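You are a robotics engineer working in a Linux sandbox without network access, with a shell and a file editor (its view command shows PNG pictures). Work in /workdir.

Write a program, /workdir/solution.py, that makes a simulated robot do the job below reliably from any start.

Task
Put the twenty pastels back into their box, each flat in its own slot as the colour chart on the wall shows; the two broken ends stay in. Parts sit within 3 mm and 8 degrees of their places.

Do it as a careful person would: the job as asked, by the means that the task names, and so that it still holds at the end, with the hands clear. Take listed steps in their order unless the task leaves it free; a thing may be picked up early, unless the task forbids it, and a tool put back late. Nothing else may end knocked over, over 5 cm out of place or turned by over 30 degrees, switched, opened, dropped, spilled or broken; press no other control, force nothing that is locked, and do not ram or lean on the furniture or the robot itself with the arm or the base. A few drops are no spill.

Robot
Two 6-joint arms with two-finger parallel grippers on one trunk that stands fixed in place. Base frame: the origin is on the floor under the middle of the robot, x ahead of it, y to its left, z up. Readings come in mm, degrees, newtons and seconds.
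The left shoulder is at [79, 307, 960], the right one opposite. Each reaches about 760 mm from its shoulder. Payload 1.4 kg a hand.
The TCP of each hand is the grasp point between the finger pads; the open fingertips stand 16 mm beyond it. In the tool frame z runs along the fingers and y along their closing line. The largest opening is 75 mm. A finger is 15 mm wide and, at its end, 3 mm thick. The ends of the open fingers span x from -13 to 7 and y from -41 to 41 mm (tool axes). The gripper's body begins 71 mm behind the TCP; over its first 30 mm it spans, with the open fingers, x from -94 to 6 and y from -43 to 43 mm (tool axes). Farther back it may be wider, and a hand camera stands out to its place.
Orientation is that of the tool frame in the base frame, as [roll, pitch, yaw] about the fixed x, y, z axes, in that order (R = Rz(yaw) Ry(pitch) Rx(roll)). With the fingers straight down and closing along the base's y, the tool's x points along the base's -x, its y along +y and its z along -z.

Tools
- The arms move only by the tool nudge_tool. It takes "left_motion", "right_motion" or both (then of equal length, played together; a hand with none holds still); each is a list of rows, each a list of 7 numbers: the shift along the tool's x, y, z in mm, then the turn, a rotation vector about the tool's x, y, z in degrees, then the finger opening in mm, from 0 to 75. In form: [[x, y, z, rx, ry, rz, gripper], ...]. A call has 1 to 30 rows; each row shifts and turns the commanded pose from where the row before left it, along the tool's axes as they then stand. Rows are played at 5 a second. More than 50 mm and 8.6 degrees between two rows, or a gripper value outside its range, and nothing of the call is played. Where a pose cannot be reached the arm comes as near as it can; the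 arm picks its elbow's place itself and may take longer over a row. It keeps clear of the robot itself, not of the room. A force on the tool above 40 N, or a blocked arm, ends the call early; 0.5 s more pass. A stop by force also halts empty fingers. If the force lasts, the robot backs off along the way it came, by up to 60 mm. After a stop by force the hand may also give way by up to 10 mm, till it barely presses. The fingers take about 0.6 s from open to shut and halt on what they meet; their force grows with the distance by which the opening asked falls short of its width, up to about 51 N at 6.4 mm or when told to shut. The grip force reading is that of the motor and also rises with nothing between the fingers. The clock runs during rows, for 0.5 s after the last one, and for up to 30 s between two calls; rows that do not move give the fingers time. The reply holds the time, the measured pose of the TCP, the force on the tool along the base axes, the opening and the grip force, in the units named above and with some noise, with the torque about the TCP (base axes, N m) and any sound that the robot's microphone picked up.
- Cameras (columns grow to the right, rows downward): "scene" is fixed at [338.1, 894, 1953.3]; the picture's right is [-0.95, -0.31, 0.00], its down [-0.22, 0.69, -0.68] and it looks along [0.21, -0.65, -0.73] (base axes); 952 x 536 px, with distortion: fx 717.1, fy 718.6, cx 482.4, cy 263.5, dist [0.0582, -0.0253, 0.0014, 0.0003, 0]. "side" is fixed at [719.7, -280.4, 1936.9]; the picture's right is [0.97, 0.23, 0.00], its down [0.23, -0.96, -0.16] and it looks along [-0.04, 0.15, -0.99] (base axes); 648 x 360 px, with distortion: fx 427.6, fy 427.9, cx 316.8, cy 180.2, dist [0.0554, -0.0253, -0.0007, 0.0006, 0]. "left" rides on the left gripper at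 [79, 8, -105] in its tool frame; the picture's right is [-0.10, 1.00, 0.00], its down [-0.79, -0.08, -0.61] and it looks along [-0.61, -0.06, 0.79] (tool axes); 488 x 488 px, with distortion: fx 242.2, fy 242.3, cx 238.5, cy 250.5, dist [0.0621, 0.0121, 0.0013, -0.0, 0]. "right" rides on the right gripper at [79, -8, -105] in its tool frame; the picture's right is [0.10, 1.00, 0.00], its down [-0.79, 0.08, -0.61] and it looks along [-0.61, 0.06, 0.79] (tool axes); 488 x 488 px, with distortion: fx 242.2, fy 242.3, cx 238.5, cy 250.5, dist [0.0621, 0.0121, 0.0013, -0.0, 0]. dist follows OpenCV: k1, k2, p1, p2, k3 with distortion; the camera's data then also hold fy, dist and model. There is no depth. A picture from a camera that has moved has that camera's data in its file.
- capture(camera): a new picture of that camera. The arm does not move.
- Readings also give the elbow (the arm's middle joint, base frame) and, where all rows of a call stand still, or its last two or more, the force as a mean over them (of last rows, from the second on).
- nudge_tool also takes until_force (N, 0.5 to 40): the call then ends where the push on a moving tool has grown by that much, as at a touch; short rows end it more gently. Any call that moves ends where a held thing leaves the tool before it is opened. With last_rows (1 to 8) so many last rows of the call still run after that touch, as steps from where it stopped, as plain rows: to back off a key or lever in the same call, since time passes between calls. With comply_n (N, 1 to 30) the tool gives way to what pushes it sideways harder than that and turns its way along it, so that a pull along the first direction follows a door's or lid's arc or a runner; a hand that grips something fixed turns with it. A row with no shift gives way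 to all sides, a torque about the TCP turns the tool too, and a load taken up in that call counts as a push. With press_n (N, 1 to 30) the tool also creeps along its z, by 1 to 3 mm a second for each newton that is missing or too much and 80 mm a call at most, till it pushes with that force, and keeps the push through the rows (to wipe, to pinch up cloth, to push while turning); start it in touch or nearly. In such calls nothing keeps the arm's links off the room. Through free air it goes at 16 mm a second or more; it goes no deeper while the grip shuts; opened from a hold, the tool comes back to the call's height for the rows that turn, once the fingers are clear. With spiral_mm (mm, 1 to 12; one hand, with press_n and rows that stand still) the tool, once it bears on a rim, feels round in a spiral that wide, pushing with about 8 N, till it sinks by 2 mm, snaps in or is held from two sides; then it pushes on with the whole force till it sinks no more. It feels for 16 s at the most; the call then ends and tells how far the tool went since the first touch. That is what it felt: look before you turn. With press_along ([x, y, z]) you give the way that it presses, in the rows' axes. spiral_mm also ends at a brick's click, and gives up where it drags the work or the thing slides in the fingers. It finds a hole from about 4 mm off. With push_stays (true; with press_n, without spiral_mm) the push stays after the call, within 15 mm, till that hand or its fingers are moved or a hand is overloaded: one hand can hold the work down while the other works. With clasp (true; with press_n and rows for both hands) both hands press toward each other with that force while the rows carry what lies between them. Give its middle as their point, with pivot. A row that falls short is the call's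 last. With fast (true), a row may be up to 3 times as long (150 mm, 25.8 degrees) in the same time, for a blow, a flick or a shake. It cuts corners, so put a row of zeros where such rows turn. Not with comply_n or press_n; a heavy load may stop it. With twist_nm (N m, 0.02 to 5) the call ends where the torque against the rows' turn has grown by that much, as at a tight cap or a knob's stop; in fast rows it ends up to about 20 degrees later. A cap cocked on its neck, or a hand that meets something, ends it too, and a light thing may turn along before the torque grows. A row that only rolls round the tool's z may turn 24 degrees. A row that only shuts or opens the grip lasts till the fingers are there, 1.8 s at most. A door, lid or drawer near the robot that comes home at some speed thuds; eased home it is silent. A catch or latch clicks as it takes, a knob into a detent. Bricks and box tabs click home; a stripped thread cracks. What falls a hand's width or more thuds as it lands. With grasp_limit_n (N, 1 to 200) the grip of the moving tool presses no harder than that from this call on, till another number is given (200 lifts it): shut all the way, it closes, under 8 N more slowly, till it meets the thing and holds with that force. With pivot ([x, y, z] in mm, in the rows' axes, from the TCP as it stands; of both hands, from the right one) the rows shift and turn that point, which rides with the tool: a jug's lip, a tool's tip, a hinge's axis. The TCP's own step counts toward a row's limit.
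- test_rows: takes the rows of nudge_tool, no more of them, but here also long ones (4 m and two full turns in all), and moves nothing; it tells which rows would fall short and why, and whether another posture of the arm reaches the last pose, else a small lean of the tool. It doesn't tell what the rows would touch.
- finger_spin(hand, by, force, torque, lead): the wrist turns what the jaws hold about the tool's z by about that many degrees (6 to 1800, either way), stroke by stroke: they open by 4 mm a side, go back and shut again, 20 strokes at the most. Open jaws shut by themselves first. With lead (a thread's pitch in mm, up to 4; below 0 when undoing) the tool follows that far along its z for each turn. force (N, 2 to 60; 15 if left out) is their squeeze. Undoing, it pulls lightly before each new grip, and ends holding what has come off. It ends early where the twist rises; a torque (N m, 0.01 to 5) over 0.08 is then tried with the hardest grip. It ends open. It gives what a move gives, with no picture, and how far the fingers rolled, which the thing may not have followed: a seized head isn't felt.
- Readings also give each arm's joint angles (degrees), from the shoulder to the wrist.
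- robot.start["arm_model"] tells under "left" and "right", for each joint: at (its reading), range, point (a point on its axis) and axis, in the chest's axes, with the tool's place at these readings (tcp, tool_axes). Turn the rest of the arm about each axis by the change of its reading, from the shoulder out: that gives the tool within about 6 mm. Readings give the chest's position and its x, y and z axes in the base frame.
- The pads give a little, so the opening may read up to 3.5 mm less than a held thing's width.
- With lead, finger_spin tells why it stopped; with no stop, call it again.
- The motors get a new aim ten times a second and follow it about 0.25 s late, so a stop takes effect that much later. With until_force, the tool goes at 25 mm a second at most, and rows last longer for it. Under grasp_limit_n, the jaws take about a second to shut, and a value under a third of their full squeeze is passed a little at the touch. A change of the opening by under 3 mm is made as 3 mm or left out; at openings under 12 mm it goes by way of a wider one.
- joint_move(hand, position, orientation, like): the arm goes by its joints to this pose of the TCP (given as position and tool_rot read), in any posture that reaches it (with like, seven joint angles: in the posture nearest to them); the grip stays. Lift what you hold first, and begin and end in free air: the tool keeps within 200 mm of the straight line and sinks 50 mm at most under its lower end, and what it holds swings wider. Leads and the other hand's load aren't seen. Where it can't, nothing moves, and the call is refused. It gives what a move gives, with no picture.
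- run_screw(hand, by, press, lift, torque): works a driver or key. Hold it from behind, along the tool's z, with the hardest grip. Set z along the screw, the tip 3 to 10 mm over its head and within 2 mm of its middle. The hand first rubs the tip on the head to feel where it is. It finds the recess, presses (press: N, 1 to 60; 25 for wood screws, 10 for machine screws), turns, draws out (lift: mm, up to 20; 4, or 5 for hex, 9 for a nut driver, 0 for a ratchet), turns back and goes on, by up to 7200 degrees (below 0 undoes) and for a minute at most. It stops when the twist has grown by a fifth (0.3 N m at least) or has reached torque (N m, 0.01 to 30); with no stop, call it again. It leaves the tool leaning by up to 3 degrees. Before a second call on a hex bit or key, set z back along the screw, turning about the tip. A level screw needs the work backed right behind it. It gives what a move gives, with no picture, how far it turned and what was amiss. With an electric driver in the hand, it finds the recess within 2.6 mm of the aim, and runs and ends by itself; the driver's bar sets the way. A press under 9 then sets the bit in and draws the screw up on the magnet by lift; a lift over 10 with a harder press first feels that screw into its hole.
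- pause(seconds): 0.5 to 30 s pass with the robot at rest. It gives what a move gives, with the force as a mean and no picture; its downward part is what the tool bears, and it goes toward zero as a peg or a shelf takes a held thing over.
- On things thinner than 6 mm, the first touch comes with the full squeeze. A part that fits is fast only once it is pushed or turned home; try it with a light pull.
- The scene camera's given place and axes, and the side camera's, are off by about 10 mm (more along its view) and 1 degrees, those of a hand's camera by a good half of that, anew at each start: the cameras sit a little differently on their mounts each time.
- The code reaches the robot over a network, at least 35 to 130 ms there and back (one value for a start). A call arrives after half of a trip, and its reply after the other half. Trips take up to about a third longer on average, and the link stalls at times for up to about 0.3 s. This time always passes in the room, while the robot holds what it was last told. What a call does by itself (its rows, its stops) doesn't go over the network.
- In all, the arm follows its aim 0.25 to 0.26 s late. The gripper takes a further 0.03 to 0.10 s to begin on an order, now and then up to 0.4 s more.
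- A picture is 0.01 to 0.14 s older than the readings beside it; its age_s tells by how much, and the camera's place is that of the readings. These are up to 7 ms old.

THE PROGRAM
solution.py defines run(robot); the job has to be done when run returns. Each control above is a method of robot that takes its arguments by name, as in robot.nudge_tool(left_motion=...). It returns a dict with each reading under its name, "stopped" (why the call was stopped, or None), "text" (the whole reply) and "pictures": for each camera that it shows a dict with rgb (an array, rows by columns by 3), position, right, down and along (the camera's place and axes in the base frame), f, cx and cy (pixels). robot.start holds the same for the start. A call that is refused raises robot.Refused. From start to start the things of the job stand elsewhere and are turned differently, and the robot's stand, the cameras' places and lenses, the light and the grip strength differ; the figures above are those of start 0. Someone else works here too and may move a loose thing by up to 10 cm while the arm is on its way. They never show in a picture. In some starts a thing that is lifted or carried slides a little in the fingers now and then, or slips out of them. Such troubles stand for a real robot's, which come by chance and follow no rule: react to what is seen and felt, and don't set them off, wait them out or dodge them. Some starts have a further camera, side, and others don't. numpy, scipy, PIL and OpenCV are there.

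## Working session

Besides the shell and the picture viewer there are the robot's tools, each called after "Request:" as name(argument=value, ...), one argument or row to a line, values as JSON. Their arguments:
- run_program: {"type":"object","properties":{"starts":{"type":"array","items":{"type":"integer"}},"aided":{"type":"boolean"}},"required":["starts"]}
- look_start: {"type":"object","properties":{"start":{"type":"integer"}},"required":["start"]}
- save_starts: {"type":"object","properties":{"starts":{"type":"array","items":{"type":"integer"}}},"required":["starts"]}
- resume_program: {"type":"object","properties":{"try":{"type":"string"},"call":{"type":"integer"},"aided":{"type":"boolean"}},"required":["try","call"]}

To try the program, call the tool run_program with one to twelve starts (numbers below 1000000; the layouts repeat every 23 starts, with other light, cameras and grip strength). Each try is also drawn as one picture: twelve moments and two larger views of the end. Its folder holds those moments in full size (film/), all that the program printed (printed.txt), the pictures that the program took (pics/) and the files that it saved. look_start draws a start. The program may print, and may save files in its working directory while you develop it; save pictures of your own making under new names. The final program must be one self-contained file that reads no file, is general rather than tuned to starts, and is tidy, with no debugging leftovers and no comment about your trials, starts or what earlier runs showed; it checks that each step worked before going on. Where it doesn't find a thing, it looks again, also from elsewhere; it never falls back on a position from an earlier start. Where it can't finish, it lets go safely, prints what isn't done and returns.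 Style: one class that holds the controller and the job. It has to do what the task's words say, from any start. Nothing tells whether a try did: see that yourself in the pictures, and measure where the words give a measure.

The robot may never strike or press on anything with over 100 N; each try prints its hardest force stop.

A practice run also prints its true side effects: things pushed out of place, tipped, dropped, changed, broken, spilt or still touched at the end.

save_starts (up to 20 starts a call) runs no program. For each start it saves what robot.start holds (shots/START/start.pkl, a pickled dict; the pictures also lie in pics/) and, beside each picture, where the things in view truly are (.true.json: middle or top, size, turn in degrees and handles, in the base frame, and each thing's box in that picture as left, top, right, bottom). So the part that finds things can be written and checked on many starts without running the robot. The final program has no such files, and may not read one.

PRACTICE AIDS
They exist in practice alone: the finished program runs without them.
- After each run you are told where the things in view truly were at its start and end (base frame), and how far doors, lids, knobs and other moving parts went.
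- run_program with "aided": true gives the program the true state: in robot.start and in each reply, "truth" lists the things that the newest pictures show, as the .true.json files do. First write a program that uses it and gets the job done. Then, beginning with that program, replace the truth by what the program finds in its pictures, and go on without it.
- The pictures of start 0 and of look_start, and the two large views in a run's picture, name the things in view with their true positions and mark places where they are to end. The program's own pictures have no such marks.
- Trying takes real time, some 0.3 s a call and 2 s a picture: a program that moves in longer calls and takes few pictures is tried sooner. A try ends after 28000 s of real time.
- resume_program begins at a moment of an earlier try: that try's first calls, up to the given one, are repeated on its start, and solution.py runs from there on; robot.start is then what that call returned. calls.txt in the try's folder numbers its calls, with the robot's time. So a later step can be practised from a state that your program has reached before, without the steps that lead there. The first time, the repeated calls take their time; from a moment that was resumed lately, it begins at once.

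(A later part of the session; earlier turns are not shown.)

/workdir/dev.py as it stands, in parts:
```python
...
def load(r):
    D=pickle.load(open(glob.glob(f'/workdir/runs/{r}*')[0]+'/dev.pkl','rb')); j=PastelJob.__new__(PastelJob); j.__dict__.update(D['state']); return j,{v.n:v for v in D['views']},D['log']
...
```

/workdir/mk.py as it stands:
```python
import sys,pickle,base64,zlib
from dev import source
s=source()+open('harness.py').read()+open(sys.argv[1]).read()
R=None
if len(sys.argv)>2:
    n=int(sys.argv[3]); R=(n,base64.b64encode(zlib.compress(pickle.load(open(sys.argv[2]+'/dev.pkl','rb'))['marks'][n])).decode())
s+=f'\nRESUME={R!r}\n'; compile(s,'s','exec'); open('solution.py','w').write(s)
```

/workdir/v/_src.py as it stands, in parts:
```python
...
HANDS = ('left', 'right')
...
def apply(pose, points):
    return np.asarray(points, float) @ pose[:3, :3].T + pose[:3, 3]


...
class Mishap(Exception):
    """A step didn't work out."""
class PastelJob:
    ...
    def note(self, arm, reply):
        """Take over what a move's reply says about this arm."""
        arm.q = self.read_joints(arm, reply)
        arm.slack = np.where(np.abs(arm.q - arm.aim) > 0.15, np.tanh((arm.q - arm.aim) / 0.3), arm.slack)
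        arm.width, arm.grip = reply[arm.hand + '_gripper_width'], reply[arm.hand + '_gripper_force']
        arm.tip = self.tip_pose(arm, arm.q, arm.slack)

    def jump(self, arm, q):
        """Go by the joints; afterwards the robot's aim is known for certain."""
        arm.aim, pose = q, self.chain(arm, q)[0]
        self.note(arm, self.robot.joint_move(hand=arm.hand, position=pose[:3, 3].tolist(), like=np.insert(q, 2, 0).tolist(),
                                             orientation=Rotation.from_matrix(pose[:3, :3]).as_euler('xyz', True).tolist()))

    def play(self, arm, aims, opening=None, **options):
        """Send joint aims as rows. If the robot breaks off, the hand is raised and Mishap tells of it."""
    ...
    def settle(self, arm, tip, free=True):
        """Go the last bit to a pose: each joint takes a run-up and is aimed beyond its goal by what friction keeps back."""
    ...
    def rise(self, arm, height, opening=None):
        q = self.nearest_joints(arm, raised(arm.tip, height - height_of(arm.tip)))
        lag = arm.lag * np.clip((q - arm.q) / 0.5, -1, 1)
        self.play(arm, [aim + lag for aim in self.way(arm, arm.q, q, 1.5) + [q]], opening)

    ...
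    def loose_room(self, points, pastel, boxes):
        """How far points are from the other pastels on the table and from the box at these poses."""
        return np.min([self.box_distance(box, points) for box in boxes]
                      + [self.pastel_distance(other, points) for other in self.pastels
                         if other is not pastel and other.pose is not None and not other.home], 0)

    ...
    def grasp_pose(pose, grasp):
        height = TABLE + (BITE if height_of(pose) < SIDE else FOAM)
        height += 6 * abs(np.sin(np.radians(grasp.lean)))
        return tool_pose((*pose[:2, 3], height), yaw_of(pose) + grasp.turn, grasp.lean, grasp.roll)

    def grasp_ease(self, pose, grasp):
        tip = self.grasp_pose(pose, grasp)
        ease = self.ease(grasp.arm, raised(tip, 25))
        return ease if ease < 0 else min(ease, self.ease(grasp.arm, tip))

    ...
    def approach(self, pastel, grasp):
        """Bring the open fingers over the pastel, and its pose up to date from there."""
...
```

```bash
cd /workdir; python3 t70.py 026_start125 b | cut -c1-260; python3 t70.py 026_start126 b | cut -c1-260
```

```text
== runs/026_start125
 186  g17 box off [21.38 -7.47 0.00] 0.79
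 227 dark gree l  0 g18.. d(0.3,-0.2,-3.1) 24/10 P14.5 16/9 |R11.8,7.4 16/10 S pat14.2 |R13.0,6.0 11/0 S pat15.3 |R13.0,5.9 11/0 S pat14.3 |A5.7,13.0 11/0
 273  MISHAP the dark green pastel does not lie flat in its slot
 298 black     l  0 G10.8:10.90/0 G8.3:9.60/8 G7.0:8.90/34 g18...... d(0.3,0.9,-5.3) 21/8 P16.6 17/8 |A4.9,13.0 11/0 S pat14.2 |F4.5,5.2 11/0
 345 yellow    l 15 g17.. d(0.2,-0.2,-4.0) 24/10 P17.0 20/10 |A3.8,8.3 16/10 S pat12.8 |A6.2,6.2 11/0
 373  MISHAP the yellow pastel does not lie flat in its slot
 387  G10.8:10.90/0 G8.3:7.90/0 g0 MISHAP the fingers have missed the yellow pastel
 |F5.8,5.9 11/0 pat13.5 |A5.9,6.2 11/0
 399  MISHAP the yellow pastel does not lie flat in its slot
 432 sky blue  l  0 G10.8:11.20/0 G8.6:9.20/6 g34 g31 g17..... d(0.3,-1.1,-3.4) 23/10 P16.2 17/10 |R11.3,6.4 17/12 S pat15.3 |F5.6,5.8 11/0
 668  MISHAP the light orange pastel is not where it was
 674  MISHAP the light orange pastel is not where it was
 686 light ora r  0 g32 g17..... d(0.2,1.2,-5.2) ? P16.6 ? |R11.3,6.8 ? S pat21.1 |R12.0,8.0 ? S pat13.0 |R11.7,7.8 ? S pat13.0 |R11.7,7.9 ?
 743  MISHAP the light orange pastel does not lie flat in its slot
 777 dark grey r  8 G10.8:11.20/1 G8.6:9.60/8 G7.0:9.20/31 g16... d(0.5,1.2,-6.2) 20/9 P15.0 17/10 |A2.6,7.6 16/11 S pat15.1 |F5.2,5.7 11/0
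 979  MISHAP the right arm was stopped: right hand out of reach, approached as far as the arm can
 984  MISHAP the right arm was stopped: right hand out of reach, approached as far as the arm can
1001 dark brow l  8 g18.. d(0.5,-0.7,-2.9) 24/10 P16.7 19/10 |R12.1,9.7 20/25 S pat17.2 |A8.2,8.0 17/36
1027  MISHAP the dark brown pastel does not lie flat in its slot
1044  G10.8:12.20/6 G9.6:10.60/4 G8.0:8.90/0 g0 MISHAP the fingers have missed the dark brown pastel
 |A9.4,8.9 17/54 S pat18.1 |A8.2,7.7 17/46
1057  MISHAP the dark brown pastel does not lie flat in its slot
1081 magenta   l 15 G10.8:12.90/16 g16. d(-0.1,-1.1,-4.4) 23/10 P16.5 19/9 |R11.3,7.2 16/11 S pat15.1 |F5.2,5.3 11/0
1241 white     r  0 g32 g17.... d(0.1,-0.3,-2.8) ? P16.7 ? |A3.4,7.4 ? S pat20.9 |A4.3,8.9 ?
1276  MISHAP the white pastel does not lie flat in its slot
1307 ochre     r  8 G10.8:10.90/0 G8.3:9.60/8 G7.0:8.90/33 g19...... d(-0.1,-0.2,-4.0) ? P16.5 ? |R9.1,5.0 ? S pat16.1 |R9.3,5.5 ? S pat15.2 |R9.7,5.5 ? S pat15.6 |R9.1,5.1 ?
1363  MISHAP the ochre pastel does not lie flat in its slot
1392 yellow    l 22 G10.8:10.90/0 G8.3:9.60/8 G7.0:9.20/20 g16..............
1440  MISHAP the yellow pastel does not go into its slot
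1453 yellow    l 15 g15.............. d(-0.4,0.6,-8.7) 19/4 P15.8 18/4
call limit
calls 1499 inserts 23
== runs/026_start126
 129  HEARD crash
 130  MISHAP the left arm was stopped: stopped in row 1 (left hand): the held thing left the tool; the commanded pose is now t
 171  MISHAP the teal pastel is not where it was
 177  MISHAP the teal pastel is not where it was
 191  g0 g0 MISHAP the fingers have missed the teal pastel
 209  box off [1.64 1.33 0.00] 1.00
 280  MISHAP the teal pastel is not where it was
 389  MISHAP the teal pastel is not where it was
 458  MISHAP the teal pastel is not where it was
 464  HEARD crash
 465  MISHAP the left arm was stopped: stopped in row 1 (left hand): the held thing left the tool; the commanded pose is now t
 471  MISHAP the ochre pastel is not where it was
 477  MISHAP the ochre pastel is not where it was
 484 dark gree l  0 g20..... d(0.4,0.2,-2.5) 24/9 P14.6 16/10 |A2.8,7.7 16/10 S pat14.8 |R13.0,5.7 11/0 S pat15.1 |R13.0,5.8 11/0 S pat14.8 |R13.0,5.8 11/0
 538  MISHAP the dark green pastel does not lie flat in its slot
 567 violet    r  0 G10.8:10.40/0 G7.8:9.20/13 g38 g21...... d(0.1,-0.4,-5.5) 20/10 P15.9 16/10 |R12.0,7.2 16/11 S pat15.3 |F5.7,6.0 11/0
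 685 white     r  0 g20............. d(0.7,0.2,-1.4) ? P19.5 ?.
 732  MISHAP the white pastel does not go into its slot
 822 dark grey r  0 g19.. d(0.5,-0.1,-2.9) 23/10 P17.6 19/10 |A3.1,2.5 20/0 S pat15.0 |F5.2,5.1 11/0
 889 dark brow r  0 g19.... d(-0.2,-0.8,-6.4) 19/9 P17.0 17/9 |A2.5,7.3 16/11 S pat15.3 |F5.9,6.0 11/0
 931 navy blue l  0 g20.... d(0.1,0.9,-2.7) 24/10 P14.8 16/10 |R11.1,6.2 16/10 S pat15.0 |A12.8,12.9 11/0
 963  MISHAP the navy blue pastel does not lie flat in its slot
 977  G10.8:11.00/0 G8.4:8.00/0 g0 MISHAP the fingers have missed the navy blue pastel
 |A12.9,12.9 11/0 S pat14.9 |A12.7,12.8 11/0
 990  MISHAP the navy blue pastel does not lie flat in its slot
1017 yellow    l 15 G10.8:11.00/0 G8.4:9.40/9 G6.8:8.80/37 g20... d(0.4,0.4,-2.6) 24/9 P14.7 17/9 |R11.5,6.6 16/11 S pat15.7 |F5.6,5.4 11/0
1061 light ora l 28 g16. d(-0.2,2.9,-9.4) ? P14.9 ? |A3.2,7.1 ? S pat15.3 |F5.4,5.5 ?
1087  MISHAP the umber pastel is not where it was
1098  MISHAP the umber pastel is not where it was
1107  MISHAP the umber pastel is not where it was
1123 black     l  0 g38 g37 g38........ d(-0.4,0.3,-1.6) 24/11 P21.8 24/9. d(0.5,-0.1,-4.7) 22/9 P17.0 19/9 |A13.0,13.0 11/0 S pat14.7 |A13.0,13.0 11/0
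1172  MISHAP the black pastel does not lie flat in its slot
1185  G10.8:11.00/0 G8.4:8.00/0 g0 MISHAP the fingers have missed the black pastel
 |A4.0,13.0 11/0 S pat14.8 |A13.0,13.0 11/0
1198  MISHAP the black pastel does not lie flat in its slot
1213  G10.8:11.00/0 G8.4:8.00/0 g0 MISHAP the fingers have missed the black pastel
 |A4.2,13.0 11/0 S pat14.9 |A13.0,13.0 11/0
1226  MISHAP the black pastel does not lie flat in its slot
1239  G10.8:11.00/0 G8.4:8.00/0 g0 MISHAP the fingers have missed the black pastel
 |A13.0,13.0 11/0 S pat14.6 |A13.0,13.0 11/0
1252  MISHAP the black pastel does not lie flat in its slot
1266  G10.8:11.00/0 G8.4:8.00/0 g0 MISHAP the fingers have missed the black pastel
 |A13.0,13.0 11/0 S pat14.4 |A13.0,13.0 11/0
1279  MISHAP the black pastel does not lie flat in its slot
1292  G10.8:11.00/0 G8.4:8.00/0 g0 MISHAP the fingers have missed the black pastel
1444  MISHAP the teal pastel is not where it was
1447  MISHAP the white pastel is not where it was
1491  G10.8:10.60/0 G8.0:7.00/0 g0 MISHAP the fingers have missed the white pastel
call limit
calls 1491 inserts 16
```

```bash
cd /workdir; python3 t70.py 026_start127 b | cut -c1-260; python3 t70.py 026_start128 b | cut -c1-260; cat dev.py
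```

```text
== runs/026_start127
 190  g18 box off [10.32 0.87 0.00] 1.88
 193  MISHAP the sienna pastel is not where it was
 412  HEARD crash
 414  g0 MISHAP the right arm was stopped: stopped in row 1 (right hand): the held thing left the tool; the commanded pose is now
 430  g0 g0 MISHAP the fingers have missed the dark brown pastel
 450  g0 g0 MISHAP the fingers have missed the dark brown pastel
 489 white     r  0 g20. d(0.4,-0.6,-1.8) ? P18.5 ? |F4.8,4.7 ? pat22.5 |R13.0,11.1 ? S pat17.1 |A8.9,9.7 ?
 518  MISHAP the white pastel does not lie flat in its slot
 534  G10.8:10.90/9 G8.3:8.10/1 g2 MISHAP the fingers have missed the white pastel
 |A8.9,9.0 ? S pat16.2 |A9.4,9.0 ?
 549  MISHAP the white pastel does not lie flat in its slot
 556  MISHAP the right arm was stopped: stopped in row 1 (right hand): the held thing left the tool; the commanded pose is now
 |A8.1,8.0 ? S pat17.3 |A8.3,9.0 ?
 569  MISHAP the white pastel does not lie flat in its slot
 595 royal blu r  0 G10.8:12.90/16 g36 g36 g36.. d(-0.1,-0.4,-4.1) 22/9 P14.9 17/9 |R10.7,5.9 16/11 S pat14.7 |F5.2,5.2 11/0
 625  MISHAP the navy blue pastel is not where it was
 628  MISHAP the sky blue pastel is not where it was
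 781 dark grey l 15 g38 g20... d(-0.3,0.8,-2.5) 23/9 P15.1 16/10 |R12.4,6.9 16/10 S pat14.6 |A5.1,13.0 11/0
 813  MISHAP the dark grey pastel does not lie flat in its slot
 833  G10.8:10.90/0 G8.3:9.50/8 G6.9:9.00/37 MISHAP the dark green pastel is not where it was
 864 black     l  8 g37 g17 g36 g36 g36...... d(-0.4,0.5,-6.3) 19/10 P17.7 19/11 |R13.0,4.8 11/0 S pat14.2 |R13.0,5.2 11/0 S pat14.6 |R13.0,4.9 11/0 S pat14.3 |R13.0,4.9 11/0
 923  MISHAP the black pastel does not lie flat in its slot
 943  G10.8:10.90/0 G8.3:9.50/8 G6.9:7.00/0 g0 MISHAP the fingers have missed the black pastel
 |F5.0,5.3 11/0
 971  g0 g0 MISHAP the fingers have missed the dark brown pastel
1010  MISHAP the navy blue pastel is not where it was
1056  MISHAP the sky blue pastel is not where it was
1095 dark gree l 28 g36 g36 g23 g18.............. d(0.3,2.9,-9.8) 17/9 P14.1 16/10 |A13.0,13.0 16/10 S pat14.9 |A13.0,13.0 11/0
1159  MISHAP the dark green pastel does not lie flat in its slot
1171  G10.8:10.90/0 G8.3:9.50/8 MISHAP the right arm was stopped: stopped in row 1 (right hand): the held thing left the tool; the commanded pose is now
 |A13.0,13.0 11/0 S pat14.7 |A13.0,13.0 11/0
1184  MISHAP the dark green pastel does not lie flat in its slot
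1221  G10.8:10.90/0 G8.3:9.50/8 G6.9:9.00/36 g0 g0 MISHAP the fingers have missed the dark brown pastel
1259  MISHAP the navy blue pastel is not where it was
1274  g0 g0 MISHAP the fingers have missed the dark brown pastel
1281 navy blue r  8 g18....... d(0.3,-1.1,-4.5) 21/10 P15.3 16/11 |A10.4,13.0 17/11 S pat14.9 |A13.0,13.0 11/0
1322  MISHAP the navy blue pastel does not lie flat in its slot
1335  G10.8:10.90/0 G8.3:8.10/0 g0 MISHAP the fingers have missed the navy blue pastel
 |A13.0,13.0 11/0 S pat14.6 |A12.2,13.0 11/0
1348  MISHAP the navy blue pastel does not lie flat in its slot
1361  G10.8:10.90/0 G8.3:8.10/0 g0 MISHAP the fingers have missed the navy blue pastel
 |A12.1,13.0 11/0 S pat14.9 |A12.3,12.7 11/0
1374  MISHAP the navy blue pastel does not lie flat in its slot
1387  G10.8:10.90/0 G8.3:8.10/0 g0 MISHAP the fingers have missed the navy blue pastel
 |A11.8,13.0 11/0 S pat14.8 |A4.2,13.0 11/0
1400  MISHAP the navy blue pastel does not lie flat in its slot
1447  g0 g0 MISHAP the fingers have missed the dark brown pastel
1465  g0 g0 MISHAP the fingers have missed the dark brown pastel
1478 dark gree r  0 g38 g36 g36. d(0.5,-1.3,-3.3) 23/9 P16.5 18/9 |A13.0,13.0 17/11 S pat14.9
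call limit
calls 1497 inserts 21
== runs/026_start128
 118  g35 HEARD crash
 121  g0 MISHAP the fingers have missed the red pastel
 252  MISHAP the red pastel is not where it was
 314  MISHAP the red pastel is not where it was
 376  MISHAP the red pastel is not where it was
 392  box off [6.45 5.45 0.00] 1.02
 487  MISHAP the red pastel is nowhere to be seen
 582  MISHAP the red pastel is nowhere to be seen
 677  MISHAP the red pastel is nowhere to be seen
 780 ochre     r  0 g19.. d(0.4,1.8,-3.7) ? P16.3 ? |R11.5,6.8 ? S pat22.0 |R11.8,7.7 ? S pat16.6 |F5.7,5.8 ?
 824 white     r  0 g17...... d(0.3,-0.1,-2.8) ? P15.8 ? |R12.2,6.8 ? S pat21.0 |R13.0,8.3 ? S pat20.8 |R13.0,8.2 ? S pat21.9 |R13.0,8.4 ?
 882  MISHAP the white pastel does not lie flat in its slot
 913 light ora r  0 G10.8:10.90/0 G8.3:9.40/8 G6.8:8.80/35 g20. d(0.1,0.2,-6.3) ? P15.7 ? |R11.3,6.9 ? S pat15.2 |F5.6,5.8 ?
1238 dark gree l  0 g18..... d(-0.3,-0.4,-5.0) 21/1 P17.5 20/2 |F4.4,4.6 20/0 pat22.2 |R12.5,10.7 20/24 S pat17.1 |A8.4,8.4 17/37
1279  MISHAP the dark green pastel does not lie flat in its slot
1286  MISHAP the left arm was stopped: stopped in row 1 (left hand): the held thing left the tool; the commanded pose is now t
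 |F5.5,5.5 11/0 pat14.9 |F5.4,5.5 11/0
1382 dark grey l  8 g17.... d(0.0,-1.4,-4.8) 21/9 P15.2 17/9 |R10.9,6.5 16/11 S pat14.8 |A13.0,13.0 11/0
1414  MISHAP the dark grey pastel does not lie flat in its slot
1439 light gre l  0 G10.8:10.90/0 G8.3:9.40/7 G6.8:8.80/35 g19....... d(-0.3,-2.4,-5.5) 20/9 P14.8 16/11 |R11.4,5.8 17/11 S pat14.2 |F5.2,5.4 11/0
1487 black     l  0 g18.. d(0.2,0.1,-4.8) 21/10 P15.2 16/10
call limit
calls 1497 inserts 19
import pickle,sys,time,glob,os
from PIL import Image
def source():
    parts=sorted(glob.glob('/workdir/p[0-9]*_*.py')); s=open(parts[0]).read()
    s=s.replace("\n\n\ndef turn(vector)","\n"+open('/workdir/consts.py').read()+"\n\ndef turn(vector)",1)
    return s+''.join(open(p).read() for p in parts[1:])
open('/workdir/v/_src.py','w').write(source()); exec(compile(source(),'/workdir/v/_src.py','exec'))
np.set_printoptions(suppress=True,linewidth=220,formatter={'float':lambda x:f'{x:6.2f}'})
def oldlog(path):
    L=pickle.load(open(path+'/log.pkl','rb')); j=PastelJob.__new__(PastelJob); j.robot=Record(start=L[0][2]); j.arms=[j.make_arm(h) for h in HANDS]
    import kin
    V=[]; last=L[0][2]; C=None; A={h:kin.Arm(last,h) for h in HANDS}
    for n,k,r in L:
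        if 'left_position' in r: last=r; C=k.get('C')
        for a in j.arms:
            if n=='capture' and a.hand in r['pictures']:
                q=j.refine_joints(a,j.read_joints(a,last),j.picture_pose(r['pictures'][a.hand])@inverse(a.mount)); qc=np.degrees(A[a.hand].ik(C[a.hand],np.radians(q))[0]); sl=np.tanh((q-qc)/.3)
                V.append(Record(arm=a,q=q,qc=qc,slack=sl,rgb=r['pictures'][a.hand]['rgb'],pose=j.camera_pose(a,q),truth=r.get('truth'),width=last[a.hand+'_gripper_width']))
    for a in j.arms:
        j.find_fingers(a,[v for v in V if v.arm is a and v.width>70][:12])
    for v in V: v.clear=j.clear_mask(v.arm,v.width); v.pose=j.camera_pose(v.arm,v.q,v.slack)
    return j,V
def show(ims,name='a',cols=None):
    if isinstance(ims,list):
        cols=cols or len(ims); ims=ims+[ims[0]*0]*(-len(ims)%cols); ims=np.vstack([np.hstack(ims[i:i+cols]) for i in range(0,len(ims),cols)])
    Image.fromarray(np.clip(ims,0,255).astype(np.uint8)).save(f'/workdir/v/{name}.png')
RUNS=[f'runs/007_start{s}' for s in range(101,109)]+['runs/006_start0','runs/006_start35']
def truth_of(V):
    T={}
    for v in V:
        for t in v.truth or []: T[t['name'].replace(' pastel','')]=t
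    return T
def calibrated(r):
    if not os.path.exists(r+'/cal.pkl'):
        j,V=oldlog(r); W=j.calibrate([v for v in V if v.width>70][:24]); pickle.dump((j.arms,W,j.dbg),open(r+'/cal.pkl','wb'))
    j=PastelJob.__new__(PastelJob); j.arms,W,j.dbg=pickle.load(open(r+'/cal.pkl','rb')); return j,W
def prep(j,W):
    for a in j.arms:
        a.wood=np.array([.39,.56]); U=[v for v in W if v.arm is a]
        a.wood=np.median([j.wood_tone(v)[:2] for v in U],0)
        for v in U: v.tones=None
def similarity(A,B):
    M,_=cv2.estimateAffinePartial2D(np.float32(A),np.float32(B),method=cv2.LMEDS); return M
def outline(im,j,v,pose,L,z=1,col=(255,255,255),off=(0,0)):
    c=(j.pixels(v,apply(pose,j.corners(L)))+.5-off)*z-.5; cv2.polylines(im,[np.round(cv2.convexHull(c.astype(np.float32))*16).astype(np.int32)],True,col,1,cv2.LINE_AA,4); return tuple(c.max(0).astype(int))
def mkp(j): j.pastels=[Record(name=n,colour=np.array(c),length=L,slot=np.array([x,y],float),slot_length=sl,home=False,pose=None) for n,c,L,x,y,sl in CHART]
def load(r):
    D=pickle.load(open(glob.glob(f'/workdir/runs/{r}*')[0]+'/dev.pkl','rb')); j=PastelJob.__new__(PastelJob); j.__dict__.update(D['state']); return j,{v.n:v for v in D['views']},D['log']
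def bright(im,g=.6): return (255*(im/255)**g).astype(np.uint8)
def trace(j,L):
    C={}; Q={}; out=[]
    for n,name,k,r in L:
        if name=='joint_move': C[k['hand']]=frame(Rotation.from_euler('xyz',k['orientation'],degrees=True).as_matrix(),k['position'])
        for a in j.arms:
            rows=k.get(a.hand+'_motion')
            if rows:
                A=[j.ideal_joints(a,C[a.hand])]
                for row in rows: C[a.hand]=C[a.hand]@twist(row[:6]); A.append(j.ideal_joints(a,C[a.hand]))
                out.append(Record(n=n,arm=a,aims=np.array(A),q0=Q[a.hand],q=j.ideal_joints(a,j.read_pose(a,r)),r=r))
            if a.hand+'_position' in r and name!='capture': Q[a.hand]=j.ideal_joints(a,j.read_pose(a,r))
    return out
```

```bash
cd /workdir; cat x9.py; ls -d runs/02*; for d in runs/027* runs/028*; do echo == $d; grep -v '^\.\.\.' $d/printed.txt | cut -c1-230 | head -30; done
```

```text
LIMIT=620
def experiment(j):
    for p in j.pastels: p.entered=False; p.fumbles=0
    for a in j.arms: a.offsets=[]; j.jump(a,a.q)
    arm=j.arms[1]; rng=np.random.default_rng(1)
    def rows(*o,z=0,**k):
        t=j.robot.last['time_s']; r=j.robot.nudge_tool(right_motion=[[0,0,z*(-1)**i,0,0,0,x] for i,x in enumerate(o)],**k); j.note(arm,r); arm.opening=o[-1]
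        if r['stopped'] or r.get('heard'): raise Mishap('broke')
        return f"{arm.grip:.0f}"
    ps=iter([p for p in j.pastels if p.pose is not None and max(j.grasp_ease(p.pose,Record(arm=arm,turn=t,lean=0,roll=0)) for t in (0,180))>2])
    def new():
        p=next(ps); g=Record(arm=arm,turn=0,lean=0,roll=0)
        if j.grasp_ease(p.pose,g)<2: g.turn=180
        j.approach(p,g); goal=j.grasp_pose(p.pose,g); j.settle(arm,goal); j.play(arm,[arm.q]*2); print('new',p.name)
    def series(name,recipe,N=8):
        out=[]
        for i in range(N):
            try:
                for step in recipe(i):
                    t=j.robot.last['time_s']
                    a=rows(*step[0],**step[1]) if isinstance(step,tuple) else rows(*step)
                a+=f"({j.robot.last['time_s']-t-.7:.1f})"
                if i%4==3: a+='>'+rows(*[arm.opening]*6,z=.3)
                out.append(a)
            except Mishap:
                out.append('BROKE'); rows(26); j.jump(arm,arm.q); j.rise(arm,60); new()
        print(name,*out)
    new()
    series('plain 7.2',lambda i:[[26],[7.2]],3)
    for X in (7.2,7.6,8.0): series(f'10.8 first {X}',lambda i:[[26,10.8,16],[X]])
    series('alt',lambda i:[[26],[(7.2,8.0,7.6,6.9)[i%4]]])
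    series('75 first',lambda i:[[75,26],[7.4]])
    series('two stage',lambda i:[[26,11.2],[7.4]])
    series('two stage 13',lambda i:[[26,13],[7.4]])
    series('ramp',lambda i:[[26],(np.linspace(24,7.4,20).round(1).tolist(),dict(z=.3))])
    series('8.4 then 7.2',lambda i:[[26],[8.3],[7.2]])
    series('5.5',lambda i:[[26],[6.0]])
    for lim in (12,18,24): series(f'lim {lim} 7.0',lambda i:[[26],([7.0],dict(grasp_limit_n=lim))],12)
    for lim in (12,18): series(f'lim {lim} 5.0',lambda i:[[26],([5.0],dict(grasp_limit_n=lim))],12)
    series('lim 18 0',lambda i:[[26],([0],dict(grasp_limit_n=18))])
runs/020_start118
runs/020_start119
runs/020_start120
runs/020_start121
runs/020_start122
runs/020_start123
runs/021_start122
runs/022_start122
runs/023_start122
runs/024_start122
runs/025_start122
runs/026_start124
runs/026_start125
runs/026_start126
runs/026_start127
runs/026_start128
runs/027_start122
runs/028_start122
== runs/027_start122
new light green
26 [8.0] 0 {} 10 12>12 13 30>30 31 32>31 32 32>31 32 32>31
26 [8.4] 0 {} 8 29>29 8 29>29 8 29>30 8 30>30 8 30>29
[231 0s] HEARD crash
new teal
[243 0s] HEARD crash
new dark green
[255 0s] HEARD crash
new sky blue
[268 0s] HEARD crash
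new royal blue
[280 0s] HEARD crash
new navy blue
26 [8.8] 0 {} 7 BROKE 8 BROKE 9 BROKE 9 BROKE 10 BROKE
16 [8.0] 0 {} 10 12>12 14 30>29 31 32>32 31 32>32 32 31>31
16 [8.4] 0 {} 7 29>29 8 29>29 8 29>28 8 29>29 8 29>30
[343 0s] HEARD crash
new umber
[355 0s] HEARD crash
new white
[365 0s] HEARD crash
new light orange
[378 0s] HEARD crash
new red
[391 0s] HEARD crash
new magenta
16 [8.8] 0 {} 8 BROKE 8 BROKE BROKE 8>8 BROKE 10>10 BROKE 8>8
12.5 [8.0] 0 {} 11 13>13 31 32>32 31 31>31 31 31>31 32 31>31
12.5 [8.4] 0 {} 8 29>29 8 29>30 8 29>29 7 29>30 8 30>30
[456 0s] HEARD crash
== runs/028_start122
new light green
plain 7.2 32(0.6) 17(0.3) 21(1.2)
10.8 first 7.2 16(0.3) 32(0.3) 31(0.1) 31(0.5)>31 31(0.1) 32(0.3) 31(0.5) 32(0.5)>32
10.8 first 7.6 32(0.1) 32(0.7) 32(0.5) 31(0.6)>31 32(0.1) 32(0.1) 31(0.5) 32(0.3)>32
10.8 first 8.0 32(0.3) 32(0.3) 31(0.4) 31(0.4)>31 32(0.4) 32(0.1) 32(0.5) 31(0.3)>31
alt 32(0.6) 32(0.3) 32(0.5) 17(0.3)>17 33(0.4) 31(0.3) 31(0.5) 17(0.3)>17
75 first 16(0.9) 14(0.3) 31(0.5) 15(0.3)>15 15(0.3) 15(0.9) 32(0.5) 31(0.5)>31
two stage 32(0.7) 32(0.6) 31(0.3) 31(0.7)>32 32(0.7) 31(0.7) 31(0.3) 32(0.6)>31
two stage 13 32(0.3) 32(0.7) 31(0.5) 32(0.3)>32 32(0.5) 32(0.1) 31(0.5) 31(0.5)>32
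ramp 15(4.6) 31(4.5) 31(4.1) 32(3.9)>31 31(4.1) 14(4.7) 32(3.9) 15(4.6)>15
8.4 then 7.2 30(0.1) 19(0.3) 31(0.1) 19(0.3)>19 30(0.1) 19(0.6) 31(0.2) 19(0.8)>19
5.5 33(0.5) 34(0.3) 25(0.9) 33(0.3)>33 26(0.8) 34(0.3) 26(0.8) 34(0.3)>33
[374 0s] HEARD crash
new teal
lim 12 7.0 44(1.1) BROKE 28(1.1) 44(1.0)>11 22(0.9) 12(1.1) 10(1.1) 21(0.9)>21 15(1.1) 14(1.1) 13(1.1) 13(1.3)>14
lim 18 7.0 32(1.1) 17(1.0) 14(1.1) 32(1.1)>31 17(1.1) 33(1.2) 17(1.3) 14(1.1)>33 33(1.1) 17(1.1) 34(1.1) 17(1.1)>17
lim 24 7.0 0(0.7) 30(1.4) 31(1.7) 30(1.4)>30 0(0.7) 0(0.7) 34(1.3) 0(0.7)>32 29(1.0) 0(0.7) 0(0.7) 29(1.1)>29
lim 12 5.0 12(1.8) 22(1.1) 16(1.3) 14(1.3)>14 14(1.1) 13(1.3) 13(1.3) 13(1.1)>13 13(1.3) 14(1.3) 14(1.3) 13(1.6)>13
lim 18 5.0 32(1.1) 17(1.3) 32(1.3) 17(1.2)>16 32(1.1) 32(1.1) 17(1.1) 14(1.3)>15 32(1.3) 17(1.4) 14(1.3) 33(1.1)>32
lim 18 0 16(1.3) 32(1.3) 18(1.1) 14(1.5)>14 33(1.1) 16(1.3) 33(1.9) 17(1.3)>17
```

```bash
cd /workdir; cat > t93.py <<'E'
from dev import *
j,V,L=load(sys.argv[1]); a,b=int(sys.argv[2]),int(sys.argv[3]); t0=None; out=[]
for n,name,k,r in L:
    if not a<=n<=b: continue
    if name=='nudge_tool':
        rows=k.get('right_motion'); o=[x[6] for x in rows]
        out.append(f"{n}:{o[-1] if len(set(o))==1 else o[:3]}{'x%d'%len(o) if len(o)>1 else ''}{' L%d'%k['grasp_limit_n'] if 'grasp_limit_n' in k else ''}>{r['right_gripper_width']}/{r['right_gripper_force']:.0f}({r['time_s']-(t0 or r['time_s']):.1f}){'!' if r.get('heard') else ''}")
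    else: out.append(name[0])
    t0=r.get('time_s',t0)
print(' '.join(out))
E
python3 t93.py 027 178 262; echo; python3 t93.py 028 176 215;  echo; python3 t93.py 028 365 440
```

```text
178:26>25.9/0(0.0) 179:8.0>9.6/10(1.0) 180:26>25.6/0(1.0) 181:8.0>9.4/12(1.1) 182:8.0x6>9.4/12(1.8) 183:26>26.6/0(1.0) 184:8.0>9.4/13(1.0) 185:26>26.6/0(1.3) 186:8.0>9.1/30(1.3) 187:8.0x6>9.1/30(1.8) 188:26>26.1/0(1.0) 189:8.0>9.1/31(1.0) 190:26>26.1/0(1.0) 191:8.0>9.1/32(1.1) 192:8.0x6>9.1/31(1.8) 193:26>26.1/0(0.8) 194:8.0>9.1/32(1.1) 195:26>26.1/0(1.0) 196:8.0>9.1/32(1.1) 197:8.0x6>9.1/31(1.8) 198:26>26.1/0(1.0) 199:8.0>9.1/32(1.0) 200:26>26.1/0(1.0) 201:8.0>9.1/32(1.1) 202:8.0x6>9.1/31(1.8) 203:26>26.1/0(1.0) 204:8.4>9.8/8(1.1) 205:26>25.8/0(1.0) 206:8.4>9.1/29(1.2) 207:8.4x6>9.1/29(1.8) 208:26>26.1/0(1.1) 209:8.4>9.8/8(1.0) 210:26>25.8/0(1.0) 211:8.4>9.1/29(1.3) 212:8.4x6>9.1/29(1.8) 213:26>26.1/0(1.0) 214:8.4>9.8/8(1.1) 215:26>25.8/0(1.0) 216:8.4>9.1/29(1.2) 217:8.4x6>9.1/30(1.9) 218:26>26.1/0(1.0) 219:8.4>9.8/8(1.0) 220:26>25.8/0(1.0) 221:8.4>9.1/30(1.3) 222:8.4x6>9.1/30(1.8) 223:26>26.1/0(1.0) 224:8.4>9.8/8(1.0) 225:26>25.8/0(1.0) 226:8.4>9.1/30(1.3) 227:8.4x6>9.1/29(1.8) 228:26>26.1/0(1.0) 229:8.8>9.8/7(1.1) 230:26>25.8/0(1.0) 231:8.8>8.0/0(1.3)! 232:26>25.9/0(1.1) j 234:26.0x7>25.9/0(2.0) 235:30.0x6>30.1/0(1.8) j c 238:30.0x9>30.1/0(2.6) 239:30.0x2>30.1/0(1.0) 240:26>25.9/0(0.8) 241:8.8>9.6/8(1.1) 242:26>25.6/0(1.0) 243:8.8>8.0/0(1.3)! 244:26>25.9/0(0.8) j 246:26.0x7>25.9/0(2.1) 247:30.0x27>30.1/0(6.0) j c 250:30.0x9>30.1/0(2.7) 251:30.0x2>30.1/0(1.0) 252:26>25.9/0(1.4) 253:8.8>9.6/9(1.1) 254:26>25.6/0(1.0) 255:8.8>8.0/0(1.5)! 256:26>25.9/0(0.8) j 258:26.0x7>25.9/0(2.0) 259:30.0x30>30.1/0(6.7) 260:30.0x17>30.1/0(4.3) j c

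176:30.0x9>29.9/0(0.0) 177:30.0x2>29.9/0(1.0) 178:26>25.9/0(1.3) 179:7.2>9.1/32(1.3) 180:26>26.1/0(1.0) 181:7.2>9.4/17(1.0) 182:26>26.4/0(1.0) 183:7.2>9.3/21(1.9) 184:[26, 10.8, 16]x3>16.3/0(1.8) 185:7.2>9.4/16(1.0) 186:[26, 10.8, 16]x3>16.3/0(1.7) 187:7.2>9.1/32(1.0) 188:[26, 10.8, 16]x3>16.2/0(1.6) 189:7.2>9.1/31(0.8) 190:[26, 10.8, 16]x3>16.2/0(2.0) 191:7.2>9.1/31(1.2) 192:7.2x6>9.1/31(1.8) 193:[26, 10.8, 16]x3>16.2/0(1.6) 194:7.2>9.1/31(0.8) 195:[26, 10.8, 16]x3>16.2/0(1.8) 196:7.2>9.1/32(1.0) 197:[26, 10.8, 16]x3>16.2/0(1.8) 198:7.2>9.1/31(1.2) 199:[26, 10.8, 16]x3>16.2/0(1.9) 200:7.2>9.1/32(1.2) 201:7.2x6>9.1/32(1.8) 202:[26, 10.8, 16]x3>16.2/0(1.6) 203:7.6>9.1/32(0.8) 204:[26, 10.8, 16]x3>16.2/0(1.6) 205:7.6>9.1/32(1.4) 206:[26, 10.8, 16]x3>16.2/0(1.8) 207:7.6>9.1/32(1.2) 208:[26, 10.8, 16]x3>16.2/0(1.8) 209:7.6>9.1/31(1.3) 210:7.6x6>9.1/31(1.8) 211:[26, 10.8, 16]x3>16.2/0(1.8) 212:7.6>9.1/32(0.8) 213:[26, 10.8, 16]x3>16.2/0(1.8) 214:7.6>9.1/32(0.8) 215:[26, 10.8, 16]x3>16.2/0(2.0)

365:26>26.2/0(0.0) 366:6.0>9.1/34(1.0) 367:26>26.1/0(1.1) 368:6.0>9.1/26(1.5) 369:26>26.2/0(1.0) 370:6.0>9.1/34(1.0) 371:6.0x6>9.1/33(1.8) 372:26>26.1/0(1.1) 373:7.0 L12>9.1/44(1.8) 374:26>26.4/0(1.0)! 375:26>26.4/0(0.8) j 377:26.0x7>26.4/0(2.0) 378:30.0x6>30.4/0(1.8) j c 381:30.0x9>30.4/0(2.6) 382:30.0x2>30.4/0(1.0) 383:26>27.4/0(1.0) 384:7.0 L12>9.1/28(1.8) 385:26>26.1/0(1.1) 386:7.0 L12>9.1/44(1.7) 387:7.0x6>9.4/11(1.9) 388:26>25.4/0(1.0) 389:7.0 L12>9.3/22(1.6) 390:26>26.2/0(1.0) 391:7.0 L12>9.4/12(1.8) 392:26>26.6/0(1.0) 393:7.0 L12>9.6/10(1.8) 394:26>25.6/0(1.0) 395:7.0 L12>9.3/21(1.6) 396:7.0x6>9.3/21(1.8) 397:26>26.2/0(1.0) 398:7.0 L12>9.4/15(1.8) 399:26>26.4/0(1.1) 400:7.0 L12>9.4/14(1.8) 401:26>26.6/0(1.0) 402:7.0 L12>9.4/13(1.8) 403:26>26.6/0(1.0) 404:7.0 L12>9.4/13(2.0) 405:7.0x6>9.4/14(1.8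) 406:26>26.6/0(1.0) 407:7.0 L18>9.1/32(1.8) 408:26>26.1/0(1.1) 409:7.0 L18>9.4/17(1.7) 410:26>26.4/0(1.1) 411:7.0 L18>9.4/14(1.8) 412:26>26.6/0(1.0) 413:7.0 L18>9.1/32(1.8) 414:7.0x6>9.1/31(1.8) 415:26>26.1/0(1.0) 416:7.0 L18>9.4/17(1.8) 417:26>26.4/0(1.0) 418:7.0 L18>9.1/33(1.9) 419:26>26.1/0(1.2) 420:7.0 L18>9.4/17(2.0) 421:26>26.4/0(1.0) 422:7.0 L18>9.4/14(1.8) 423:7.0x6>9.1/33(1.8) 424:26>26.1/0(1.0) 425:7.0 L18>9.1/33(1.8) 426:26>26.1/0(1.0) 427:7.0 L18>9.4/17(1.8) 428:26>26.4/0(1.0) 429:7.0 L18>9.3/34(1.8) 430:26>26.1/0(1.1) 431:7.0 L18>9.4/17(1.8) 432:7.0x6>9.4/17(1.8) 433:26>26.4/0(0.8) 434:7.0 L24>10.4/0(1.4) 435:26>26.4/0(0.8) 436:7.0 L24>9.1/30(2.1) 437:26>26.1/0(1.0) 438:7.0 L24>9.1/31(2.4) 439:26>26.1/0(1.0) 440:7.0 L24>9.1/30(2.1)
```

```bash
cd /workdir; cat > t94.py <<'E'
from dev import *
import collections
for run in sys.argv[1:]:
    j,V,L=load(run); del V; W={}; O={}; C=collections.defaultdict(list)
    for n,name,k,r in L:
        for h in HANDS:
            rows=k.get(h+'_motion')
            if rows:
                o=rows[-1][6]
                if h in O and O[h]>o+2 and 5<o<9 and 'grasp_limit_n' not in k:
                    C[h[0],round(o,1),O[h] if O[h]==round(O[h]) else round(O[h],1),W[h]].append(f"{r[h+'_gripper_force']:.0f}"+('!' if r.get('heard') else '')+(f"w{r[h+'_gripper_width']}" if r[h+'_gripper_force']<3 else ''))
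                O[h]=o
            if h+'_gripper_width' in r: W[h]=r[h+'_gripper_width']
    print(run,' ; '.join(f"{k[0]} {k[2]}({k[3]})>{k[1]}: {' '.join(v)}" for k,v in sorted(C.items()) if k[1] in(6.7,7.2)))
E
python3 t94.py 026_start125 026_start127 020_start119
```

```text
026_start125 l 12.9(12.9)>6.7: 0w5.9 ; l 13.9(13.9)>6.7: 0w7.6 16 ; l 14.2(14.2)>6.7: 17 17 17 ; l 14.2(14.5)>6.7: 34 ; l 30.0(29.0)>6.7: 16 ; l 30.0(29.7)>6.7: 34 31 18 ; l 30.0(30.0)>6.7: 17 18 18 17 16 17 18 17 17 16 15 ; l 30.0(30.4)>6.7: 32 20 34 ; r 13.9(13.9)>6.7: 17 ; r 14.2(14.2)>6.7: 17 17 ; r 30.0(30.0)>6.7: 16 16 16 17 17 18 19 ; r 30.0(30.4)>6.7: 21 34 32 32
026_start127 l 14.0(14.0)>6.7: 18 20 17 36 36 ; l 26.0(26.3)>6.7: 38 ; l 30.0(30.0)>6.7: 18 ; l 30.0(30.2)>6.7: 38 37 36 ; r 10.9(10.9)>6.7: 0w5.9 0w6.7 ; r 11.4(11.5)>6.7: 0w6.7 ; r 12.0(11.8)>6.7: 0w5.9 0w5.6 ; r 12.0(12.0)>6.7: 0w5.9 ; r 12.3(12.3)>6.7: 0w6.2 0w6.7 ; r 13.1(12.9)>6.7: 0w6.2 0w5.9 0w5.9 ; r 13.1(13.2)>6.7: 2w6.7 ; r 14.0(14.0)>6.7: 36 35 36 36 36 36 36 36 19 37 36 36 36 ; r 14.2(14.3)>6.7: 36 23 ; r 30.0(29.1)>6.7: 36 ; r 30.0(29.7)>6.7: 0w7.3 35 35 38 ; r 30.0(30.0)>6.7: 19 18 18 19 18 19 19 18 0!w2.8 20 18 18 18 18 0w5.9 18 19 0w5.9 ; r 30.0(30.2)>6.7: 36 36 36 0w6.4 22 36 ; r 30.0(30.5)>6.7: 0w7.0 0w7.0 ; r 30.0(30.8)>6.7: 0w7.3
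020_start119 l 30.0(29.6)>7.2: 36 ; l 30.0(29.9)>7.2: 35 ; l 30.0(30.1)>7.2: 37 36 35 ; r 21.0(20.5)>7.2: 2w7.4 ; r 21.0(20.6)>7.2: 0w7.4 ; r 21.0(21.0)>7.2: 34 3w8.5 0!w7.7 26 ; r 21.0(21.4)>7.2: 0w6.9 ; r 30.0(29.8)>7.2: 36 ; r 30.0(30.1)>7.2: 34 33 35 35 35 34 36 35 35 35 36 34 35 ; r 30.0(30.2)>7.2: 16 16 16 ; r 30.0(30.4)>7.2: 17 36 17 14
```

```bash
cd /workdir; python3 t94.py 026_start124 026_start126 026_start128 020_start120 020_start122 020_start123; python3 t93.py 026_start127 404 416
```

```text
026_start124 l 13.8(13.9)>6.7: 35 35 35 36 36 35 33 36 35 31 ; l 14.0(14.0)>6.7: 37 ; l 14.2(14.0)>6.7: 33 33 36 ; l 30.0(29.9)>6.7: 35 34 35 32 ; l 30.0(30.1)>6.7: 34 35 25 35 ; r 12.9(13.0)>6.7: 0w5.9 0w5.9 0w5.9 0w5.9 0w5.9 ; r 13.8(13.9)>6.7: 35 35 32 35 0w5.8 35 35 35 36 35 35 36 35 35 35 36 35 ; r 14.0(14.0)>6.7: 34 36 36 ; r 14.2(14.0)>6.7: 33 30 35 34 33 34 34 34 34 33 ; r 14.2(14.2)>6.7: 30 ; r 30.0(29.7)>6.7: 34 31 ; r 30.0(29.9)>6.7: 34 32 ; r 30.0(30.1)>6.7: 29 36 32 34 33 34 35 35 35 26 35 36 ; r 30.0(30.6)>6.7: 33
026_start126 l 11.8(12.0)>6.7: 0w5.6 ; l 13.0(13.0)>6.7: 0w6.0 0w6.0 0w6.0 0w6.0 0w6.0 0w6.0 ; l 14.0(14.0)>6.7: 19 37 38 ; l 30.0(29.6)>6.7: 36 ; l 30.0(29.8)>6.7: 20 ; l 30.0(30.0)>6.7: 20 20 16 38 17 18 ; l 30.0(30.4)>6.7: 0!w5.4 0w6.8 ; l 30.0(30.8)>6.7: 0!w7.2 ; r 12.0(12.0)>6.7: 0w6.2 ; r 14.0(14.0)>6.7: 19 38 38 19 ; r 14.2(14.2)>6.7: 38 ; r 30.0(29.8)>6.7: 21 ; r 30.0(30.0)>6.7: 20 20 20 20 20 19 18 19 ; r 30.0(30.2)>6.7: 37 ; r 30.0(30.4)>6.7: 22 38 37
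026_start128 l 13.8(13.9)>6.7: 19 ; l 14.0(14.1)>6.7: 18 ; l 26.0(26.7)>6.7: 35 ; l 30.0(29.6)>6.7: 34 ; l 30.0(29.8)>6.7: 19 ; l 30.0(30.0)>6.7: 17 18 17 18 18 19 18 17 18 ; r 13.8(13.9)>6.7: 18 0w5.9 18 ; r 30.0(29.8)>6.7: 30 20 ; r 30.0(30.0)>6.7: 18 19 18 19 17 18 17 18 17 ; r 30.0(30.2)>6.7: 35 16 ; r 30.0(30.4)>6.7: 36
020_start120 l 21.0(21.1)>7.2: 34 34 ; l 26.0(26.0)>7.2: 34 ; l 30.0(29.4)>7.2: 14 13 ; l 30.0(29.6)>7.2: 16 ; l 30.0(30.0)>7.2: 35 33 34 34 35 33 33 ; l 30.0(30.2)>7.2: 15 ; l 30.0(30.4)>7.2: 15 14 ; r 21.0(21.1)>7.2: 0w8.2 0w7.2 ; r 30.0(29.8)>7.2: 34 34 ; r 30.0(30.0)>7.2: 35 34 17 34 34 34 34 32 ; r 30.0(30.4)>7.2: 13
020_start122 l 30.0(30.1)>7.2: 31 ; l 30.0(30.2)>7.2: 14 ; l 30.0(30.6)>7.2: 32 ; r 21.0(20.8)>7.2: 0w7.7 ; r 21.0(21.0)>7.2: 0!w7.5 0w7.5 0!w7.7 0!w7.8 0w8.0 0w7.0 ; r 21.0(21.1)>7.2: 0w6.4 ; r 21.0(21.4)>7.2: 0w6.7 ; r 30.0(29.6)>7.2: 20 ; r 30.0(29.8)>7.2: 33 ; r 30.0(29.9)>7.2: 32 33 ; r 30.0(30.1)>7.2: 31 32 32 31 33 32 33 32 33 31 32 ; r 30.0(30.4)>7.2: 32 16 20 35 ; r 30.0(30.6)>7.2: 33 34
020_start123 l 21.0(21.0)>7.2: 0w7.8 ; l 30.0(29.5)>7.2: 16 12 16 ; l 30.0(29.8)>7.2: 34 ; l 30.0(30.0)>7.2: 34 33 35 33 33 33 34 36 35 ; l 30.0(30.1)>7.2: 17 ; l 30.0(30.4)>7.2: 14 ; r 21.0(21.0)>7.2: 33 ; r 30.0(29.8)>7.2: 34 34 34 ; r 30.0(30.0)>7.2: 34 33 34 35 34 33 ; r 30.0(30.1)>7.2: 15 ; r 30.0(30.3)>7.2: 15 ; r 30.0(30.4)>7.2: 15 14 15 15
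404:30.0x9>30.0/0(0.0) 405:30.0x5>30.0/0(1.7) 406:30.0x9>30.0/0(2.4) 407:30.0x5>30.0/0(1.6) 408:30.0x9>30.0/0(2.3) 409:30.0x5>30.0/0(1.6) 410:30.0x9>30.0/0(2.4) 411:30.0x2>30.0/0(1.0) 412:6.7>2.8/0(1.1)! 413:6.7x2>7.6/0(0.9) j 415:75.0x10>75.0/0(2.6) j
```

```bash
cd /workdir; sed -i 's/ if k\[1\] in(6.7,7.2)))/ if k[1]<7 or len(sys.argv)>9))/; s/5<o<9/3<o<9/' t94.py; python3 t94.py 022_start122 023_start122 024_start122 025_start122 | cut -c1-1500
```

```text
022_start122 r 26.0(26.1)>5.6: 33 ; r 26.0(26.2)>5.6: 34 ; r 26.0(26.1)>6.0: 25 ; r 26.0(26.2)>6.0: 34 ; r 30.0(29.9)>6.0: 25 ; r 26.0(26.1)>6.4: 26 ; r 26.0(26.2)>6.4: 26 25
023_start122 r 26(25.6)>6.0: 30 ; r 26(26.1)>6.0: 26 ; r 26(26.2)>6.0: 25 45 26 26 ; r 26(26.4)>6.0: 23
024_start122 
025_start122 r 26(26.1)>4: 0w4.2 ; r 26(26.2)>4: 0w4.5 ; r 26(26.4)>4: 0w4.8 ; r 26(26.1)>6.4: 26 ; r 26(26.2)>6.4: 33 25 26 25 25 26 ; r 26(26.1)>6.8: 33 34 20 ; r 26(26.2)>6.8: 21 20 21 20
```

```bash
cd /workdir
cat > x11.py <<'E'
LIMIT=420
def experiment(j):
    for a in j.arms: j.jump(a,a.q)
    arm=j.arms[1]
    def rows(*o,z=0,**k):
        r=j.robot.nudge_tool(right_motion=[[0,0,z*(-1)**i,0,0,0,x] for i,x in enumerate(o)],**k); j.note(arm,r); arm.opening=o[-1]
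        if r['stopped'] or r.get('heard'): raise Mishap('broke')
        return f"{arm.grip:.0f}"
    P=[p for p in j.pastels if p.pose is not None and max(j.grasp_ease(p.pose,Record(arm=arm,turn=t,lean=0,roll=0)) for t in (0,180))>2]
    P.sort(key=lambda p:-j.loose_room(apply(p.pose,[(0,y,0) for y in(-40,-20,20,40)]),p,[j.box]).min()); ps=iter(P)
    def new():
        while True:
            p=next(ps); g=Record(arm=arm,turn=0,lean=0,roll=0)
            if j.grasp_ease(p.pose,g)<2: g.turn=180
            try: j.approach(p,g); break
            except Mishap: pass
        goal=j.grasp_pose(p.pose,g); j.settle(arm,goal); j.play(arm,[arm.q]*2); print('new',p.name)
    def series(name,pre,order,N):
        out=[]
        for i in range(N):
            try:
                rows(*pre); w=arm.width; o=round(order(w),2); a=rows(o)
                out.append(f'{w}>{o}:{a}/{arm.width}')
            except Mishap:
                out.append('BROKE'); rows(26); j.jump(arm,arm.q); j.rise(arm,60); new()
        print(name,*out)
    new()
    for X in (6.96,6.9,6.8,6.7): series('f0',[75,75,30],lambda w:X,4)
    for X in (8.45,8.3,8.1): series('f0',[75,75,30],lambda w:X,3)
    for m in (.4,.3,.2,.1,0):
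        def order(w):
            c=(w-6.85)%1+6.85+m; return 2*c-8 if c<8 else c
        series(f'm{m}',[30],order,7)
E
python3 - <<'E'
import pickle
for s in (124,126,127):
    D=pickle.load(open(f'/workdir/runs/026_start{s}/dev.pkl','rb')); print(s,sorted(D['marks'])[:6])
E
```

```text
124 [198, 208, 265, 275, 370, 465]
126 [199, 209, 280, 389, 458, 465]
127 [180, 190, 193, 223, 259, 289]
```

```bash
cd /workdir; python3 mk.py x11.py runs/026_start124 198
```

```text
(no output)
```

Request:
resume_program(
  try="026_start124",
  call=198,
)

```text
start 124: the program ran to its end; ended at 478 s after 127 calls; force stops 0; side effects: pastel sky blue is still touched; picture: runs/029_start124/film.png
truly, at the start (base frame, mm): black pastel middle [467.0, 229.0, 765.0], turned -158.0 degrees; dark grey pastel middle [453.0, -170.0, 765.0], turned -102.0 degrees; umber pastel middle [552.0, 43.0, 765.0], turned -4.0 degrees; navy blue pastel middle [467.0, 39.0, 765.0], turned -18.0 degrees; royal blue pastel middle [458.0, -84.0, 765.0], turned 135.0 degrees; sky blue pastel middle [400.0, -21.0, 765.0], turned -162.0 degrees; dark green pastel middle [533.0, 180.0, 765.0], turned 15.0 degrees; teal pastel middle [527.0, -343.0, 765.0], turned 160.0 degrees; light green pastel middle [525.0, -92.0, 765.0], turned -16.0 degrees; yellow pastel middle [604.0, 196.0, 765.0], turned 44.0 degrees; dark brown pastel middle [604.0, -388.0, 765.0], turned 25.0 degrees; sienna pastel middle [520.0, -200.0, 765.0], turned -126.0 degrees; violet pastel middle [511.0, 96.0, 765.0], turned -178.0 degrees; magenta pastel middle [398.0, 91.0, 765.0], turned 90.0 degrees; red pastel middle [560.0, -255.0, 765.0], turned -164.0 degrees; dark orange pastel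 middle [547.0, 237.0, 765.0], turned 118.0 degrees
truly, at the end (base frame, mm): black pastel middle [467.0, 229.0, 765.0], turned -158.0 degrees; dark grey pastel middle [466.0, -274.0, 765.0], turned -149.0 degrees; umber pastel middle [552.0, 43.0, 765.0], turned -4.0 degrees; navy blue pastel middle [467.0, 39.0, 765.0], turned -18.0 degrees; royal blue pastel middle [418.0, -483.0, 765.0], turned 1.0 degrees; sky blue pastel middle [400.0, -20.0, 765.0], turned -162.0 degrees; dark green pastel middle [533.0, 180.0, 765.0], turned 15.0 degrees; teal pastel middle [527.0, -343.0, 765.0], turned 160.0 degrees; light green pastel middle [452.0, -419.0, 765.0], turned 0.0 degrees; yellow pastel middle [604.0, 196.0, 765.0], turned 44.0 degrees; dark brown pastel middle [604.0, -388.0, 765.0], turned 25.0 degrees; sienna pastel middle [464.0, -228.0, 765.0], turned -150.0 degrees; violet pastel middle [511.0, 96.0, 765.0], turned -178.0 degrees; magenta pastel middle [398.0, 91.0, 765.0], turned 90.0 degrees; red pastel middle [560.0, -255.0, 765.0], turned -164.0 degrees; dark orange pastel middle [547.0, 237.0, 765.0], turned 118.0 degrees
/9.2 30.1>6.8:33/9.2 30.1>6.8:33/9.2
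m0.2 30.1>6.6:33/9.2 30.1>6.6:33/9.2 30.1>6.6:34/9.2 30.1>6.6:34/9.2 30.1>6.6:33/9.2 30.1>6.6:34/9.2 30.1>6.6:34/9.2
m0.1 30.1>6.4:33/9.2 30.1>6.4:34/9.2 30.1>6.4:34/9.2 30.1>6.4:33/9.2 30.1>6.4:34/9.2 30.1>6.4:33/9.2 30.1>6.4:34/9.2
m0 30.1>6.2:33/9.2 30.1>6.2:33/9.2 30.1>6.2:33/9.2 30.1>6.2:33/9.2 30.1>6.2:33/9.2 30.1>6.2:33/9.2 30.1>6.2:34/9.2
......................................................................................................................................................
......................................................................................................................................................
......................................................................................................................................................
......................................................................................................................................................
......................................................................................................................................................
......................................................................................................................................................
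......................................................................................................................................................
......................................................................................................................................................
......................................................................................................................................................
......................................................................................................................................................
......................................................................................................................................................
......................................................................................................................................................
......................................................................................................................................................
......................................................................................................................................................
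```

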